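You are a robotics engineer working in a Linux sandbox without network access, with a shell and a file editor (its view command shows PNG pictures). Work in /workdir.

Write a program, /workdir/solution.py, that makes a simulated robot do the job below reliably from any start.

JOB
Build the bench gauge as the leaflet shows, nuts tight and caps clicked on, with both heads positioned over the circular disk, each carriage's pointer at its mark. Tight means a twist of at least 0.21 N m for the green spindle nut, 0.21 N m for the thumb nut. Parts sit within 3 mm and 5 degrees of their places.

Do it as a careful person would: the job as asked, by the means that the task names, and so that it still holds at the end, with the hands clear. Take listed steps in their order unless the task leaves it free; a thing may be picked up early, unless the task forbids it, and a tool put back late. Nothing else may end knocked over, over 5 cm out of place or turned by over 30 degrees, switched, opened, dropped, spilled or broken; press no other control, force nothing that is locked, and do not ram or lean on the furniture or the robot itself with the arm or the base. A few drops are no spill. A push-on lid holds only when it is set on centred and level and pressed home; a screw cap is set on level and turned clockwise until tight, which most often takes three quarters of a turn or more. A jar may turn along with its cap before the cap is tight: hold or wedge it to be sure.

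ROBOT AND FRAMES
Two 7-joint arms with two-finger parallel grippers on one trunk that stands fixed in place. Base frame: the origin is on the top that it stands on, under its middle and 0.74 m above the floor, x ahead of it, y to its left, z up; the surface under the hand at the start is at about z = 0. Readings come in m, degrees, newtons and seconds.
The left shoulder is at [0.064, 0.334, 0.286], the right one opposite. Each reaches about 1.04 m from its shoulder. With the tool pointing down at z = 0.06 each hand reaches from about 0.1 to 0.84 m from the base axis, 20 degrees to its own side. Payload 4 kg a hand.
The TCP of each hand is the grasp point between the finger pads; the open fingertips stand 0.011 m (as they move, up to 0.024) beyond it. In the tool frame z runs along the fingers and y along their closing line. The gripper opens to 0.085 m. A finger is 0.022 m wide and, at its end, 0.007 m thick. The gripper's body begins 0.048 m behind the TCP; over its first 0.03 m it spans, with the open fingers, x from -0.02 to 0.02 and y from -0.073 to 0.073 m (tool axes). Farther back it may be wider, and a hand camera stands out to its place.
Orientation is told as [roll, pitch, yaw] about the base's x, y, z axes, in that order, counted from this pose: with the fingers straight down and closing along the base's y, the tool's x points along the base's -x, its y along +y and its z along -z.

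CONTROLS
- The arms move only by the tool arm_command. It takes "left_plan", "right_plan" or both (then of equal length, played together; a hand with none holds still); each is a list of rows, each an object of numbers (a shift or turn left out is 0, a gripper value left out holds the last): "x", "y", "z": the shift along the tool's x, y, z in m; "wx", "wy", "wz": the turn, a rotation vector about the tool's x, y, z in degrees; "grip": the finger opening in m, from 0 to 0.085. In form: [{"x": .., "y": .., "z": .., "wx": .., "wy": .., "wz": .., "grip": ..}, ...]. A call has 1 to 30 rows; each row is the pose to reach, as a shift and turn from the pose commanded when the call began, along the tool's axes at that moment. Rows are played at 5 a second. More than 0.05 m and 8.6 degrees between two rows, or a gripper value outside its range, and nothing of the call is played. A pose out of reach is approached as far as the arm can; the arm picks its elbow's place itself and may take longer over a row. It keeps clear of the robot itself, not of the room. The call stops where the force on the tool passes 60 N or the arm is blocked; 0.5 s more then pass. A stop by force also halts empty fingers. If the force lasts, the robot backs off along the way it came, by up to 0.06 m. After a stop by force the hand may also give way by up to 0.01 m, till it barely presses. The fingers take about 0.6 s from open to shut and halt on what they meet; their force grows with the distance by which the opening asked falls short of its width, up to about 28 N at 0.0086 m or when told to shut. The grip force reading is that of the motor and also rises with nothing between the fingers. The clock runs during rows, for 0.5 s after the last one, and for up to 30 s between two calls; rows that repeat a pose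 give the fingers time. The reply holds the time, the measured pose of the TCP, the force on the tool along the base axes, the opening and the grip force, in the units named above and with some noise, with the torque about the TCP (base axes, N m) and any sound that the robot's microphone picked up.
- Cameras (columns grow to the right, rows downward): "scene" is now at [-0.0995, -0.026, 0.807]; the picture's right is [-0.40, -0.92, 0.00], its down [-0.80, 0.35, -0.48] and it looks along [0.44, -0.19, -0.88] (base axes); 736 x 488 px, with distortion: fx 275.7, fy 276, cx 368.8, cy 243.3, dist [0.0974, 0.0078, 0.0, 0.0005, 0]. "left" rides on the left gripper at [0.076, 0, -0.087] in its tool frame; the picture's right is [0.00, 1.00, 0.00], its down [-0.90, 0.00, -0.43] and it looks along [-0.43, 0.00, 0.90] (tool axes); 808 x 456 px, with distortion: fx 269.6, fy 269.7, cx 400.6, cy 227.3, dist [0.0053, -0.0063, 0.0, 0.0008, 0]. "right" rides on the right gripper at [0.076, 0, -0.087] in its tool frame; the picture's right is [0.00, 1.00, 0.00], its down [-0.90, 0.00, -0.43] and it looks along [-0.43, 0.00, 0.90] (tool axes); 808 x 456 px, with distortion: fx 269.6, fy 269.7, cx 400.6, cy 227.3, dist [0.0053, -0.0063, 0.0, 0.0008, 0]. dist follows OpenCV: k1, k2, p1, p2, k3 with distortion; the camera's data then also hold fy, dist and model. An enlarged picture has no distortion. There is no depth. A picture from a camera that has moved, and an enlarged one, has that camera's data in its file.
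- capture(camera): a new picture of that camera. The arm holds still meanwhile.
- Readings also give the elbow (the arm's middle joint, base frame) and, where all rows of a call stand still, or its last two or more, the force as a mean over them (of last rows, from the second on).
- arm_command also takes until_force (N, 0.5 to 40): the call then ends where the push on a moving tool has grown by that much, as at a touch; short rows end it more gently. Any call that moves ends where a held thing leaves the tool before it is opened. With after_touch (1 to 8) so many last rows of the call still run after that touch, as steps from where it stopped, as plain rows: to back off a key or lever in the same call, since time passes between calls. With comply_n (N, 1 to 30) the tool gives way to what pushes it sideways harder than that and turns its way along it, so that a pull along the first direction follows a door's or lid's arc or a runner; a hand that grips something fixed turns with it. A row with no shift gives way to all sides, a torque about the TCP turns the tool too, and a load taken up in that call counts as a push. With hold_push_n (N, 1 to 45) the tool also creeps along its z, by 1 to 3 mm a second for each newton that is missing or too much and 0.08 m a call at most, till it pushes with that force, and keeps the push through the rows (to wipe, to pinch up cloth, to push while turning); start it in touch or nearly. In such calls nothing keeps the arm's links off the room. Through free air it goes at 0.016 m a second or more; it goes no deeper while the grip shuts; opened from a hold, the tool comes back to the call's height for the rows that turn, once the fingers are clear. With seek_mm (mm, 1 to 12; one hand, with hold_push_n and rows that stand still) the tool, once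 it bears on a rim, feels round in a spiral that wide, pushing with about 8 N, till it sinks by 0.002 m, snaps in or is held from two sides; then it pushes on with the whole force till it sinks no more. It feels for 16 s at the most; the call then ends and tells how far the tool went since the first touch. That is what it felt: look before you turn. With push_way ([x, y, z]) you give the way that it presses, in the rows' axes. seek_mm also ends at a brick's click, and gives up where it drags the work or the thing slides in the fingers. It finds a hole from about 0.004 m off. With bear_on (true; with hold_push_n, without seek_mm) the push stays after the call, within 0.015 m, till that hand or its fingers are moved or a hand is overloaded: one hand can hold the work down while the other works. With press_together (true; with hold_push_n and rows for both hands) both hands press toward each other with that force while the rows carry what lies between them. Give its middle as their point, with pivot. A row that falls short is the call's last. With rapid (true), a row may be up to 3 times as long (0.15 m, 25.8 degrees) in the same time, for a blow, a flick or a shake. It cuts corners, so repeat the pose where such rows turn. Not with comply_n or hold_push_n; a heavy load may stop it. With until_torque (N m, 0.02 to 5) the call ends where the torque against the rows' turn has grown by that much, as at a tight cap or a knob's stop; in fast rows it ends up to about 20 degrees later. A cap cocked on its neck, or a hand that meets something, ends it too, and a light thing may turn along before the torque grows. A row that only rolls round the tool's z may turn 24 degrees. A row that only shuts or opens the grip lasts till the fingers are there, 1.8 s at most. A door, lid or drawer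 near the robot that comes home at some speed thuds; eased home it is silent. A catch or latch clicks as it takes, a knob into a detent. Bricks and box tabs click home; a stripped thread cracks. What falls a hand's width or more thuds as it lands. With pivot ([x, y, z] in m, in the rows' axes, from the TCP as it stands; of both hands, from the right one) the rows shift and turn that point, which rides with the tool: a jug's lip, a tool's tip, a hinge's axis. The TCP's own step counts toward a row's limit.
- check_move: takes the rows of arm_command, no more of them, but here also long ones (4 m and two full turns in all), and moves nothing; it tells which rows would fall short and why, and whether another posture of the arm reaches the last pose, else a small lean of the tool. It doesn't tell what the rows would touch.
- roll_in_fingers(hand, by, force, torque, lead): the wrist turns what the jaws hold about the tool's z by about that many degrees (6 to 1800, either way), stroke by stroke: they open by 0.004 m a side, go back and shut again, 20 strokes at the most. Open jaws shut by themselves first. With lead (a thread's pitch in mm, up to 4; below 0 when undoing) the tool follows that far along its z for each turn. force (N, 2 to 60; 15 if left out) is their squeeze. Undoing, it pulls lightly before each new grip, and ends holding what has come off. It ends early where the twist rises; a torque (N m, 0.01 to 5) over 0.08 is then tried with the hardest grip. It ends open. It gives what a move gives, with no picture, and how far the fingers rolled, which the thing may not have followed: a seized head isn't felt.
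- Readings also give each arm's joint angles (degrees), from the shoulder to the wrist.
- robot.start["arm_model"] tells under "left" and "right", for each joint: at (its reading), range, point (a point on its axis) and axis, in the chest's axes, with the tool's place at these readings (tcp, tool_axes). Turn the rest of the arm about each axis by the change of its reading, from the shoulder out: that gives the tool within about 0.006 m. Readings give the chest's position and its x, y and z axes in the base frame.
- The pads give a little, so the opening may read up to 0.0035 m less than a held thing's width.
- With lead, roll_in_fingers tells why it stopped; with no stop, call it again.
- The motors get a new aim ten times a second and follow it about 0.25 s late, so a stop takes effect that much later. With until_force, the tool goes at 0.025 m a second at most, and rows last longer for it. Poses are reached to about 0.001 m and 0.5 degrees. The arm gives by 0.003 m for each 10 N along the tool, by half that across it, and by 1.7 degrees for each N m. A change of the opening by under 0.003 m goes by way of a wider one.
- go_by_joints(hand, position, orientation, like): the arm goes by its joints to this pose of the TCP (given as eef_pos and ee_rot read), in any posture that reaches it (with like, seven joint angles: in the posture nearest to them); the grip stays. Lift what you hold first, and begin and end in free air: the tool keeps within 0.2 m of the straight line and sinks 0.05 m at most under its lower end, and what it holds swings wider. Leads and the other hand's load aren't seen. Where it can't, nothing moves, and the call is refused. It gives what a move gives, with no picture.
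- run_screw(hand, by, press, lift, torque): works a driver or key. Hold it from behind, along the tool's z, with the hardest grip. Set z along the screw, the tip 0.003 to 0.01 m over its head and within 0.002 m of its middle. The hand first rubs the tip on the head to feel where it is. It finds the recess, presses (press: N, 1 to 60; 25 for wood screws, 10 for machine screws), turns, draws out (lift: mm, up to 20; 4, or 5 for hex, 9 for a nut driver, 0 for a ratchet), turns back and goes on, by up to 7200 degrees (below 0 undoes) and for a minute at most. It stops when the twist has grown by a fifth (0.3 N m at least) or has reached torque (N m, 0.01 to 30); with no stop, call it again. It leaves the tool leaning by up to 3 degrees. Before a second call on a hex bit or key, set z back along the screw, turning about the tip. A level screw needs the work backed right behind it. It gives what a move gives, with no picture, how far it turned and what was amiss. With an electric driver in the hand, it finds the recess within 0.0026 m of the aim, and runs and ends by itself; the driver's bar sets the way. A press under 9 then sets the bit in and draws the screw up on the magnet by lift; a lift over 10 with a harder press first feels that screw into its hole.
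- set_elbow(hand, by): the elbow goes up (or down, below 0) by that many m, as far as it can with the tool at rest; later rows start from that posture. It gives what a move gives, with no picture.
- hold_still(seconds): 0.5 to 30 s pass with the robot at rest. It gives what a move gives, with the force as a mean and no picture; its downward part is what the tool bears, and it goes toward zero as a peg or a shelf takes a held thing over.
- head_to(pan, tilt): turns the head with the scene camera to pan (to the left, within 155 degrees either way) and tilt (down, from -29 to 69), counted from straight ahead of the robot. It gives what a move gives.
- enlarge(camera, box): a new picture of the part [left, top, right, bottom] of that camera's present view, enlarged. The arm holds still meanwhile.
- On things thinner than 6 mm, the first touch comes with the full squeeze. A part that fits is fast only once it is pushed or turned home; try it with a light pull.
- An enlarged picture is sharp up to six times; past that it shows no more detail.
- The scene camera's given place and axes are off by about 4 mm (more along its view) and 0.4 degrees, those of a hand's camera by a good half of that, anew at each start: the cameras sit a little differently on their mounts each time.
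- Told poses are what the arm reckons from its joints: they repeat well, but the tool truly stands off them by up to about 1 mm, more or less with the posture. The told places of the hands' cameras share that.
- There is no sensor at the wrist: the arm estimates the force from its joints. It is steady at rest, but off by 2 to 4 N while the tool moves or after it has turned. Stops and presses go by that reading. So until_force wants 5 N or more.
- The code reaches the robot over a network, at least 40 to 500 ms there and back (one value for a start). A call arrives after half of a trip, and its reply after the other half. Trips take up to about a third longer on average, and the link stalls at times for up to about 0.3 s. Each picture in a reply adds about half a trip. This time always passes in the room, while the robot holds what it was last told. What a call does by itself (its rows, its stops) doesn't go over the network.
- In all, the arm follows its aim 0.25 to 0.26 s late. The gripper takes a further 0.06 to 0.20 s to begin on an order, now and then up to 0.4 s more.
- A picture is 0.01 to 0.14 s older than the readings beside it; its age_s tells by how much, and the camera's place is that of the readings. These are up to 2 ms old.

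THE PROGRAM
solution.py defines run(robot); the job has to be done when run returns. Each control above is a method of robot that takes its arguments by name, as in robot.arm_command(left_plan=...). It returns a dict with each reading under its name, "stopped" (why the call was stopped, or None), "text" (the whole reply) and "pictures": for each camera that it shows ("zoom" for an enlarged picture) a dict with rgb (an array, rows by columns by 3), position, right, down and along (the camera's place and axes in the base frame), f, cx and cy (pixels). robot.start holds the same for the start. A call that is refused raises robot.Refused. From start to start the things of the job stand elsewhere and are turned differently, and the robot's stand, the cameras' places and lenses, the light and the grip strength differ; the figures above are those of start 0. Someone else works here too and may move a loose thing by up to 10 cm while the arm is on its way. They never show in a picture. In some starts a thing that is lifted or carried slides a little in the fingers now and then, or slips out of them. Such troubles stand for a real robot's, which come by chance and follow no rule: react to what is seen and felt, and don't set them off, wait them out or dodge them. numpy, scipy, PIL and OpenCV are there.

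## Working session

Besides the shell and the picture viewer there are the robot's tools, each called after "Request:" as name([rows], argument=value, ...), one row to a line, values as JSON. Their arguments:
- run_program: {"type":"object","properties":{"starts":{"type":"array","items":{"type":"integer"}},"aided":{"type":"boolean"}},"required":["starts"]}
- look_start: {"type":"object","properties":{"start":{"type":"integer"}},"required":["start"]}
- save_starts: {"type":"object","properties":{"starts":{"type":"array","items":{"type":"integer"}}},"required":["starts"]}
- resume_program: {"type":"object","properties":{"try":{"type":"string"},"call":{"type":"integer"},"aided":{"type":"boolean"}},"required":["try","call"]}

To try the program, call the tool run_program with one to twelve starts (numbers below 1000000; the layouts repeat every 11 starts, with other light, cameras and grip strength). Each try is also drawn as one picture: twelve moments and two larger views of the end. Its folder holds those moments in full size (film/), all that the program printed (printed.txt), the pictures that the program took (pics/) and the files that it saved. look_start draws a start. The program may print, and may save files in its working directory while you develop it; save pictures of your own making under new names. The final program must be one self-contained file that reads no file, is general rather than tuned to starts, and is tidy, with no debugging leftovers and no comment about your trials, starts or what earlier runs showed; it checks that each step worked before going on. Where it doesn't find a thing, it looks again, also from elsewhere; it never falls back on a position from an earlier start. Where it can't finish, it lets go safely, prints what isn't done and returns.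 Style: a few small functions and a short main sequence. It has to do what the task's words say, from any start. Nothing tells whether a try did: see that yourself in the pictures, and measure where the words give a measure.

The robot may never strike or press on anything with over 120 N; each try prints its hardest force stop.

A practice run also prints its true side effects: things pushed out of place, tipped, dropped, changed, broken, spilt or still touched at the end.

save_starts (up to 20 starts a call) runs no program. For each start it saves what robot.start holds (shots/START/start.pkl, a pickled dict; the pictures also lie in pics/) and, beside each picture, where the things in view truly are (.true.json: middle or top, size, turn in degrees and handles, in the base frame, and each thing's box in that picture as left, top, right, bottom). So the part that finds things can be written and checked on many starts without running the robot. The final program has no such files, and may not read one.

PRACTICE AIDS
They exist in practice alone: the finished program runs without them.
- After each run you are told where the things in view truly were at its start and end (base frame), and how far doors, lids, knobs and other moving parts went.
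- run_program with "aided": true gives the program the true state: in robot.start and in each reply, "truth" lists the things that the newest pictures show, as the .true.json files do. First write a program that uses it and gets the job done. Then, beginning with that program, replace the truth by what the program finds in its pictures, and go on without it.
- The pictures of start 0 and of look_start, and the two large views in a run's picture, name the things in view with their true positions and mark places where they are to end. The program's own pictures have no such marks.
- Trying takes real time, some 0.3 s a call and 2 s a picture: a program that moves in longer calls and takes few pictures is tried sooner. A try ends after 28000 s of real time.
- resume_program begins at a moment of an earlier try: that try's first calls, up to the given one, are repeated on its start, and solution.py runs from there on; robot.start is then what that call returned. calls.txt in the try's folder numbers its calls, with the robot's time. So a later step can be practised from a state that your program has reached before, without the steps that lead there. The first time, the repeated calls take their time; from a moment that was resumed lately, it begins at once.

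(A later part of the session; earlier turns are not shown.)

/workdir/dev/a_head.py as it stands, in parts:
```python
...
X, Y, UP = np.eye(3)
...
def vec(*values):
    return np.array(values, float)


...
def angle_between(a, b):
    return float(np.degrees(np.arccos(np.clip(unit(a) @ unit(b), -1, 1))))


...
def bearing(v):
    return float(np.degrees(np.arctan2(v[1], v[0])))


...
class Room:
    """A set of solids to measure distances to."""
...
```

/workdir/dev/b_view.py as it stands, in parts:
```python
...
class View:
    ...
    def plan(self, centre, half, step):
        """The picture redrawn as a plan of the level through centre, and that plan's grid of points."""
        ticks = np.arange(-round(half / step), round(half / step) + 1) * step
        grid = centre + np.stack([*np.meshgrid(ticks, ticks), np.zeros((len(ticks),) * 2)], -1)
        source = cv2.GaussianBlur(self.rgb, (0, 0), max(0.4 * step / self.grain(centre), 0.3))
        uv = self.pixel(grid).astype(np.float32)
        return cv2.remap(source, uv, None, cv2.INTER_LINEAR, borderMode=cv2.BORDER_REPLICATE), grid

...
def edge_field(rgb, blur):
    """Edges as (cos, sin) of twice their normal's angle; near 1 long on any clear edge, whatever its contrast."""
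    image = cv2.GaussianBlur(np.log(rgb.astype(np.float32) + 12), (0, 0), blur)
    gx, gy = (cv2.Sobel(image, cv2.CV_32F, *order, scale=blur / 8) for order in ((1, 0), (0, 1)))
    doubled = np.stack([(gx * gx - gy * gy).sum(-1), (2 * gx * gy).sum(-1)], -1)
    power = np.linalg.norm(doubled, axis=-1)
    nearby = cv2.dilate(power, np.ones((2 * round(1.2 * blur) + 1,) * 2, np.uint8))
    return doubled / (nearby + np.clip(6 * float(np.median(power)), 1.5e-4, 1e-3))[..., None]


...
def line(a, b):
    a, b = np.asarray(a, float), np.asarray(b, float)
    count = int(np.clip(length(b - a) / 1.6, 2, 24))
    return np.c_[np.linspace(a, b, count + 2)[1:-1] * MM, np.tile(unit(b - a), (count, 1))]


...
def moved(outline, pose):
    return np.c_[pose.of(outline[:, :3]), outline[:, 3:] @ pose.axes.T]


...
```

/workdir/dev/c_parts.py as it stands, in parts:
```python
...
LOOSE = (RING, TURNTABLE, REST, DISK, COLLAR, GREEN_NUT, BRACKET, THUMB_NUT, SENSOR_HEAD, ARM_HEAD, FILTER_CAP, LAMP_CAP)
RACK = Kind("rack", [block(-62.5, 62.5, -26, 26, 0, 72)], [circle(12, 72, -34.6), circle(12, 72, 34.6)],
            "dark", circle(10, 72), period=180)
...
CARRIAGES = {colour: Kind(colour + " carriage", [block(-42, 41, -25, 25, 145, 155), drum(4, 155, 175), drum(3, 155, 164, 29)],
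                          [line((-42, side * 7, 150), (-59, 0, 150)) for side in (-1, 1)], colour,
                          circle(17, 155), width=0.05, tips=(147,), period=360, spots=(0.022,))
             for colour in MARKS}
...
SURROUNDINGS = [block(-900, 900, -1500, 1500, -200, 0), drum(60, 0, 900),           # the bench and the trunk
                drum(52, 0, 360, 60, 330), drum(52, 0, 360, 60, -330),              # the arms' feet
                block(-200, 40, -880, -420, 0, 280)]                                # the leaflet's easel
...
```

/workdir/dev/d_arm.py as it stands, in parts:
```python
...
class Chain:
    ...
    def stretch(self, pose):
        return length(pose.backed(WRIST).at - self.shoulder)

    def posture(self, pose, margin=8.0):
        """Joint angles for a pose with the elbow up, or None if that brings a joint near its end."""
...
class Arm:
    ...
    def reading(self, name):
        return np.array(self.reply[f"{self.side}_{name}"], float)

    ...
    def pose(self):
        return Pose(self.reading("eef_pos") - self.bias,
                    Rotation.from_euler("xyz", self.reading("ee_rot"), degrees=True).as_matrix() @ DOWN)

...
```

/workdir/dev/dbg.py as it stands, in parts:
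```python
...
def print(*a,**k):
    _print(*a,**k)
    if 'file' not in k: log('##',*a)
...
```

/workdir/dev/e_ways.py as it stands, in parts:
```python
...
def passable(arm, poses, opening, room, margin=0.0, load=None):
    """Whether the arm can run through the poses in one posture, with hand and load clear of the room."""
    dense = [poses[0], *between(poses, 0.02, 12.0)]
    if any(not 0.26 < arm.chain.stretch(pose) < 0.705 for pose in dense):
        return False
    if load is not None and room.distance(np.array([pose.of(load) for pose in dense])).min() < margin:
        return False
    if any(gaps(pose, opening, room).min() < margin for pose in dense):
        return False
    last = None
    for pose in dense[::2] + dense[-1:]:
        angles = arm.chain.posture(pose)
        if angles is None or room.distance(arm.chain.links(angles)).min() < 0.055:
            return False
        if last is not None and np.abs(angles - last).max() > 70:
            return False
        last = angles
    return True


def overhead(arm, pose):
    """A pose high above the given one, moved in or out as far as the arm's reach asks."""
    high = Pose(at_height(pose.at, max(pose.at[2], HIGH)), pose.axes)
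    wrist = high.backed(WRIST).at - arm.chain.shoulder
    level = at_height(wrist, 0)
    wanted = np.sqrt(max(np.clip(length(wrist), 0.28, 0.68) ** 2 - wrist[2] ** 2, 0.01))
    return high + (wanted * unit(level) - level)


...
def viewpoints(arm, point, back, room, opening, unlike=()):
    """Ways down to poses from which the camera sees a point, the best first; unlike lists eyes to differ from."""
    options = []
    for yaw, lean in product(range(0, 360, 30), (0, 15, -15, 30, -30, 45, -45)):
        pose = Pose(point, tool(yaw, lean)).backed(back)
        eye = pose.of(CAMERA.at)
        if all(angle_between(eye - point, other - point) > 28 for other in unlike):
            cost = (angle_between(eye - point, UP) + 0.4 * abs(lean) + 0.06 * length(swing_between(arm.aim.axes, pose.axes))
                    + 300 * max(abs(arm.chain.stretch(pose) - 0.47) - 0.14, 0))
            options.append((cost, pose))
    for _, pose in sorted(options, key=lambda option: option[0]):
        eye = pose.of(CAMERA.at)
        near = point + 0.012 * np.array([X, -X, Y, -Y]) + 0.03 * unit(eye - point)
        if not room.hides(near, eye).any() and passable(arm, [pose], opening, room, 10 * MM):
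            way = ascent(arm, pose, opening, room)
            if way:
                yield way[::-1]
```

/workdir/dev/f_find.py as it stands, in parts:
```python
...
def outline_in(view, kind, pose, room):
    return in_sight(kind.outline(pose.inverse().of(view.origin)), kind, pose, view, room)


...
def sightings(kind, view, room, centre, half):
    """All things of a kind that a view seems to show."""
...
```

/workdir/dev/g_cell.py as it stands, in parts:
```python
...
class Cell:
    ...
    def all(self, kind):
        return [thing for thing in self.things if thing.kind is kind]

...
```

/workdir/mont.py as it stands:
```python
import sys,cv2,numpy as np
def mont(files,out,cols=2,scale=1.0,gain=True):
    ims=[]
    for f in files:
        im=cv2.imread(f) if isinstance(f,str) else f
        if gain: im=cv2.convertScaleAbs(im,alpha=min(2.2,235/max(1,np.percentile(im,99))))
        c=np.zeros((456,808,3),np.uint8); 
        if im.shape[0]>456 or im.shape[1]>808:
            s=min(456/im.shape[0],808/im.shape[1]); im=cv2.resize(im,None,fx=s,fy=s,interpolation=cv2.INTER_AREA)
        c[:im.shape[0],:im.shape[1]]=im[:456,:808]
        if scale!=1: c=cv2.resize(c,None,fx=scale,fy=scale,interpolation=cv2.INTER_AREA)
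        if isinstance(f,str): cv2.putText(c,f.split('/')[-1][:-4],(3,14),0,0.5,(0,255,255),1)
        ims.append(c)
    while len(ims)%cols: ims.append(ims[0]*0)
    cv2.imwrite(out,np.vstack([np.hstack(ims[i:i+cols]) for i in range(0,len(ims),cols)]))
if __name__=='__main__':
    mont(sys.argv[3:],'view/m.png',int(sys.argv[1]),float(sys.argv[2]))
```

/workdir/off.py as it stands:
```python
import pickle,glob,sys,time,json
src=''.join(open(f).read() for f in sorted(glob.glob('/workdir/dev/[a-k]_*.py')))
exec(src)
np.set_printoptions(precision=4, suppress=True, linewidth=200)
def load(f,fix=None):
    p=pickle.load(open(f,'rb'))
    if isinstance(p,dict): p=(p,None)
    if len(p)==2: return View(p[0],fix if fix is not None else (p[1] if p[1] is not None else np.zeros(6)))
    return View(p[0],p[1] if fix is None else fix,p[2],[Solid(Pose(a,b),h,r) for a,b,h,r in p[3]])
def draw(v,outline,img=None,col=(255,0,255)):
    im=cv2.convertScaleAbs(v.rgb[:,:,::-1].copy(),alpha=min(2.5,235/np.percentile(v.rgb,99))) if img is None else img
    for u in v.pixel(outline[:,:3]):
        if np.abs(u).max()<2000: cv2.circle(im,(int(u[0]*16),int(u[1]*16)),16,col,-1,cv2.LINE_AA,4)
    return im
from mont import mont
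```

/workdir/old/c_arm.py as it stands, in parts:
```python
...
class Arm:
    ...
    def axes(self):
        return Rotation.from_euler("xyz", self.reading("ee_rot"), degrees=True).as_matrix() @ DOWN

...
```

Request:
run_program(starts=[1,2])

```text
start 1: the program ran to its end; ended at 25 s after 5 calls; force stops 0; side effects: none; picture: runs/014_start1/film.png
truly, at the start (base frame, m): brass spacer ring middle [0.252, -0.538, 0.005], turned 79.0 degrees; small turntable middle [0.367, -0.652, 0.014], turned -7.0 degrees; disk rest middle [0.33, -0.547, 0.009], turned 55.0 degrees; disk rest middle [0.441, -0.52, 0.009], turned 148.0 degrees; disk rest middle [0.202, -0.684, 0.009], turned -38.0 degrees; small circular disk middle [0.389, 0.11, 0.01], turned 23.0 degrees; clamp collar middle [0.307, -0.459, 0.005], turned 112.0 degrees; head bracket middle [0.416, -0.462, 0.006], turned -78.0 degrees; small arm head middle [0.124, 0.09, 0.055], turned -159.0 degrees; small sensor head middle [0.247, 0.256, 0.019], turned 54.0 degrees; green spindle nut middle [0.461, -0.192, 0.008], turned -40.0 degrees; thumb nut middle [0.258, 0.039, 0.008], turned 44.0 degrees; lamp cap middle [0.472, -0.388, 0.011], turned -108.0 degrees; thumb nut middle [0.327, 0.239, 0.008], turned 67.0 degrees; filter cap middle [0.483, -0.074, 0.011], turned -83.0 degrees; blue carriage middle [0.248, -0.085, 0.148], slid to 0.0 (shut 0.0, open 0.105)
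truly, at the end (base frame, m): brass spacer ring middle [0.252, -0.538, 0.005], turned 79.0 degrees; small turntable middle [0.367, -0.652, 0.014], turned -7.0 degrees; disk rest middle [0.33, -0.547, 0.009], turned 55.0 degrees; disk rest middle [0.441, -0.52, 0.009], turned 148.0 degrees; disk rest middle [0.202, -0.684, 0.009], turned -38.0 degrees; small circular disk middle [0.389, 0.11, 0.01], turned 23.0 degrees; clamp collar middle [0.307, -0.459, 0.005], turned 112.0 degrees; head bracket middle [0.416, -0.462, 0.006], turned -78.0 degrees; small arm head middle [0.124, 0.09, 0.055], turned -159.0 degrees; head bracket middle [0.171, -0.531, 0.006], turned 1.0 degrees; small sensor head middle [0.247, 0.256, 0.019], turned 54.0 degrees; green spindle nut middle [0.461, -0.192, 0.008], turned -40.0 degrees; thumb nut middle [0.258, 0.039, 0.008], turned 44.0 degrees; lamp cap middle [0.472, -0.388, 0.011], turned -108.0 degrees; thumb nut middle [0.327, 0.239, 0.008], turned 67.0 degrees; filter cap middle [0.483, -0.074, 0.011], turned -83.0 degrees
truly, parts that move: blue carriage slides from 0 (shut) to 105 (open) mm: 0 at the start, 0 to 0 on the way, 0 at the end; red carriage slides from 0 (shut) to 105 (open) mm: 0 at the start, 0 to 0 on the way, 0 at the end
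EXC
['spacer ring', 'turntable', 'disk rest', 'disk', 'clamp collar', 'green spindle nut', 'head bracket', 'thumb nut', 'sensor head', 'arm head', 'filter cap', 'lamp cap', 'rack'] 8.0 28.436933755874634

start 2: the program ran to its end; ended at 26 s after 5 calls; force stops 0; side effects: none; picture: runs/014_start2/film.png
truly, at the start (base frame, m): brass spacer ring middle [0.486, -0.348, 0.005], turned 130.0 degrees; small turntable middle [0.41, -0.57, 0.014], turned 90.0 degrees; disk rest middle [0.31, -0.532, 0.009], turned 146.0 degrees; disk rest middle [0.152, -0.256, 0.009], turned 136.0 degrees; small circular disk middle [0.405, 0.017, 0.01], turned 67.0 degrees; clamp collar middle [0.46, -0.256, 0.005], turned -114.0 degrees; head bracket middle [0.118, -0.606, 0.006], turned 20.0 degrees; small arm head middle [0.103, 0.069, 0.055], turned 170.0 degrees; head bracket middle [0.352, -0.753, 0.006], turned -9.0 degrees; small sensor head middle [0.175, 0.169, 0.049], turned -20.0 degrees; green spindle nut middle [0.483, -0.189, 0.008], turned 63.0 degrees; thumb nut middle [0.281, 0.001, 0.008], turned 14.0 degrees; lamp cap middle [0.461, -0.428, 0.011], turned 62.0 degrees; thumb nut middle [0.371, 0.143, 0.008], turned -101.0 degrees; filter cap middle [0.417, -0.179, 0.011], turned -95.0 degrees; red carriage middle [0.248, -0.405, 0.148], slid to 0.0 (shut 0.0, open 0.105)
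truly, at the end (base frame, m): brass spacer ring middle [0.486, -0.348, 0.005], turned 130.0 degrees; small turntable middle [0.41, -0.57, 0.014], turned 90.0 degrees; disk rest middle [0.084, -0.404, 0.009], turned 171.0 degrees; disk rest middle [0.31, -0.532, 0.009], turned 146.0 degrees; disk rest middle [0.152, -0.256, 0.009], turned 136.0 degrees; small circular disk middle [0.405, 0.017, 0.01], turned 67.0 degrees; clamp collar middle [0.46, -0.256, 0.005], turned -114.0 degrees; head bracket middle [0.118, -0.606, 0.006], turned 20.0 degrees; small arm head middle [0.103, 0.069, 0.055], turned 170.0 degrees; head bracket middle [0.352, -0.753, 0.006], turned -9.0 degrees; small sensor head middle [0.175, 0.169, 0.049], turned -20.0 degrees; green spindle nut middle [0.483, -0.189, 0.008], turned 63.0 degrees; thumb nut middle [0.281, 0.001, 0.008], turned 14.0 degrees; lamp cap middle [0.461, -0.428, 0.011], turned 62.0 degrees; thumb nut middle [0.371, 0.143, 0.008], turned -101.0 degrees; filter cap middle [0.417, -0.179, 0.011], turned -95.0 degrees
truly, parts that move: red carriage slides from 0 (shut) to 105 (open) mm: 0 at the start, 0 to 0 on the way, 0 at the end; blue carriage slides from 0 (shut) to 105 (open) mm: 0 at the start, 0 to 0 on the way, 0 at the end
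EXC
['spacer ring', 'turntable', 'disk rest', 'disk', 'clamp collar', 'green spindle nut', 'head bracket', 'thumb nut', 'sensor head', 'arm head', 'filter cap', 'lamp cap', 'rack'] 7.8 28.458667755126953
```

```bash
cd /workdir; cat runs/014_start1/log.txt; ls runs/014_start1; wc -l dev/*.py
```

```text
1 l go_by  t 8.0 [295.5 608.8 379.9] [0.2, -0.1, -129.8] F [4.5, 1.8, -6.3] w 0.0851 j3 3.3  
2 r go_by  t 23.8 [ 270.  -219.4  380. ] [0.0, -0.1, -0.1] F [0.4, 0.3, -2.1] w 0.0851 j3 0.6  
3 r check every row is in reach
4 r arm_c  t 25.1 [ 270.  -219.5  380. ] [0.0, -0.1, -0.1] F [0.8, 0.2, -1.9] w 0.0851 j3 0.6  
5 r look 1
Traceback (most recent call last):
  File "solution.py", line 1041, in run
    try: take_stock(cell)
         ~~~~~~~~~~^^^^^^
  File "solution.py", line 990, in take_stock
    find_gauge(cell)
    ~~~~~~~~~~^^^^^^
  File "solution.py", line 925, in find_gauge
    found += [thing for thing in sightings(kind, view, cell.bare(), point, 0.3)]
                                 ~~~~~~~~~^^^^^^^^^^^^^^^^^^^^^^^^^^^^^^^^^^^^^
  File "solution.py", line 831, in sightings
    found.append(match_at(kind, pixel, ground, view, room))
                 ~~~~~~~~^^^^^^^^^^^^^^^^^^^^^^^^^^^^^^^^^
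  File "solution.py", line 797, in match_at
    return match(kind, poses, view, room, 6 * MM + 0.5 * min(kind.radius, 0.025))
  File "solution.py", line 788, in match
    (k, shift), = search(view, [outlines[k] for k in usable], poses[usable[0]].of(kind.middle), half)
                  ~~~~~~^^^^^^^^^^^^^^^^^^^^^^^^^^^^^^^^^^^^^^^^^^^^^^^^^^^^^^^^^^^^^^^^^^^^^^^^^^^^^
  File "solution.py", line 307, in search
    scores.append(cv2.matchTemplate(edges, template, cv2.TM_CCORR))
                  ~~~~~~~~~~~~~~~~~^^^^^^^^^^^^^^^^^^^^^^^^^^^^^^^
cv2.error: OpenCV(4.12.0) /io/opencv/modules/imgproc/src/templmatch.cpp:1168: error: (-215:Assertion failed) (depth == CV_8U || depth == CV_32F) && type == _templ.type() && _img.dims() <= 2 in function 'matchTemplate'

## EXC
## ['spacer ring', 'turntable', 'disk rest', 'disk', 'clamp collar', 'green spindle nut', 'head bracket', 'thumb nut', 'sensor head', 'arm head', 'filter cap', 'lamp cap', 'rack'] 8.0 28.436933755874634
calls.txt
film
film.png
log.txt
pics
printed.txt
solution.py
v001.pkl
  181 dev/a_head.py
  151 dev/b_view.py
  116 dev/c_parts.py
  187 dev/d_arm.py
   36 dev/dbg.py
   96 dev/e_ways.py
  109 dev/f_find.py
  160 dev/g_cell.py
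    8 dev/t_survey.py
 1044 total
```

```bash
cd /workdir
python - <<'E'
s=open('dev/b_view.py').read()
s=s.replace("np.clip(6 * float(np.median(power)), 1.5e-4, 1e-3))","float(np.clip(6 * np.median(power), 1.5e-4, 1e-3)))")
open('dev/b_view.py','w').write(s)
s=open('dev/e_ways.py').read()
old=s[s.index("        if all(angle_between(eye - point"):s.index("    for _, pose in sorted(options")]
new='''        angles = arm.chain.posture(pose)
        if angles is not None and all(angle_between(eye - point, other - point) > 28 for other in unlike):
            travel = np.abs(angles - arm.reading("joint angles")).max()
            options.append((angle_between(eye - point, UP) + 0.4 * abs(lean) + 0.05 * travel + strain(arm, pose, angles), pose))
'''
s=s.replace(old,new)
s=s.replace('''def overhead(''','''def strain(arm, pose, angles):
    """A cost for postures near the ends of the arm's reach or of the wrist's roll."""
    return 300 * max(abs(arm.chain.stretch(pose) - 0.47) - 0.15, 0) + 0.12 * max(abs(angles[6]) - 90, 0)


def overhead(''')
open('dev/e_ways.py','w').write(s)
E
cat > t.py <<'E'
exec(open('off.py').read())
def show(t): return f'{t.kind.name} {np.round(t.pose.at*1000,1)} yaw {bearing(t.pose.axes[:,0]):.1f} tilt {t.pose.tilt:.1f} s {t.score:.2f}'
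v=load('runs/014_start1/v001.pkl'); room=Room(SURROUNDINGS); im=None
for kind in [*CARRIAGES.values(),*LOOSE,RACK]:
    t=time.time(); f=sightings(kind,v,room,vec(.27,-.22,0),0.27)
    print(kind.name,round(time.time()-t,2),[show(x) for x in f])
    for x in f: im=draw(v,moved(outline_in(v,kind,x.pose,room)[0],x.pose),im)
cv2.imwrite('view/m.png',cv2.resize(im,None,fx=1.5,fy=1.5))
E
python t.py
```

```text
blue carriage 1.69 []
red carriage 1.9 ['red carriage [ 249.3 -354.6    0. ] yaw 0.1 tilt 0.0 s 0.48']
spacer ring 0.28 ['spacer ring [ 251.9 -538.4    0. ] yaw 0.0 tilt 0.0 s 0.80']
turntable 0.91 []
disk rest 0.16 ['disk rest [ 329.7 -548.     0. ] yaw 0.0 tilt 0.0 s 0.70', 'disk rest [ 441.4 -521.7   -0. ] yaw 0.0 tilt 0.0 s 0.67']
disk 0.13 []
clamp collar 0.28 ['clamp collar [ 455.4 -193.8   16. ] yaw 7.2 tilt 90.0 s 0.43', 'clamp collar [ 455.4 -193.8   16. ] yaw 7.1 tilt 90.0 s 0.43']
green spindle nut 0.02 ['green spindle nut [ 461.9 -193.2    0. ] yaw 0.0 tilt 0.0 s 0.74']
head bracket 2.22 ['head bracket [ 415.4 -463.6    0. ] yaw -168.0 tilt 0.0 s 0.67']
thumb nut 0.31 ['thumb nut [ 249.9 -532.2   14.8] yaw -81.7 tilt 90.0 s 0.42']
sensor head 0.94 []
arm head 0.91 []
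filter cap 0.53 ['filter cap [216.8 -46.3  11. ] yaw -0.1 tilt 90.0 s 0.44', 'filter cap [484.6 -75.4  -0. ] yaw 0.0 tilt 0.0 s 0.70']
lamp cap 0.29 ['lamp cap [ 472.3 -389.7   -0. ] yaw 0.0 tilt 0.0 s 0.72']
rack 1.09 []
```

View /workdir/view/m.png

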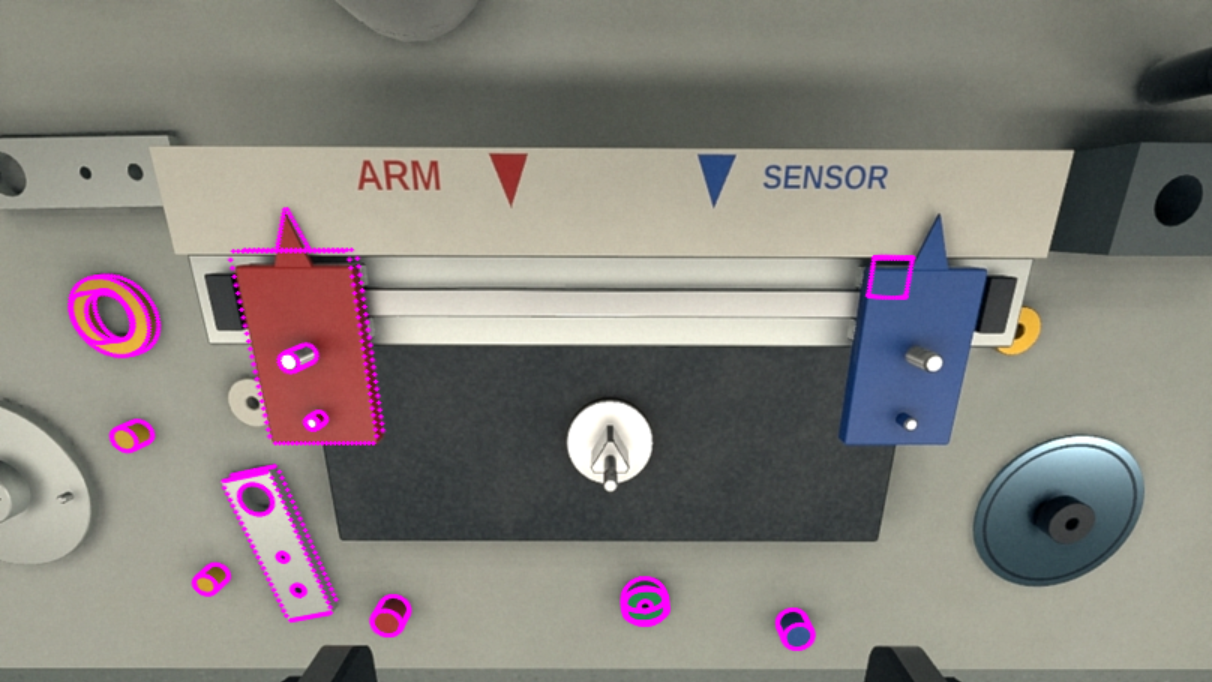

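```bash
cd /workdir
cat > t.py <<'E'
exec(open('off.py').read())
FR=vec(-0.15,1.53,-4.05,0.875,-7.04,-0.19)*1e-3
v=load('runs/012_start0/car2.pkl',FR)
ims=[]
for z in (0.155,0.148):
    im,g=v.plan(vec(0.2375,-0.2095,z),0.07,0.00025)
    im=cv2.convertScaleAbs(im[:,:,::-1].copy(),alpha=1.5)
    for k in range(-70,71,10):
        p=280+k*4
        cv2.line(im,(p,0),(p,560),(0,255,0) if k else (0,255,255),1); cv2.line(im,(0,p),(560,p),(0,255,0) if k else (0,255,255),1)
        cv2.putText(im,str(k-10),(p+2,12),0,0.4,(0,0,0))
    ims.append(im)
cv2.imwrite('view/m.png',cv2.resize(np.hstack(ims),None,fx=1.4,fy=1.4))
v=load('runs/014_start1/v001.pkl')
hsv=cv2.cvtColor(v.rgb.astype(np.float32),cv2.COLOR_RGB2HSV)
for p in ((900,400),(320,390),(1060,480),(1010,540),(795,635),(1025,330),(100,345),(400,620),(600,620),(715,170)): print(p,hsv[int(p[1]/1.5),int(p[0]/1.5)])
E
python t.py
```

```text
(900, 400) [219.6226   0.4609 115.    ]
(320, 390) [  3.7037   0.5745 141.    ]
(1060, 480) [197.4194   0.2672 116.    ]
(1010, 540) [195.6522   0.3194  72.    ]
(795, 635) [217.8082   0.5935 123.    ]
(1025, 330) [ 41.0526   0.7081 161.    ]
(100, 345) [ 40.9091   0.7021 188.    ]
(400, 620) [  2.9268   0.6721 122.    ]
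(600, 620) [ 50.7692   0.1    130.    ]
(715, 170) [219.0909   0.66   100.    ]
```

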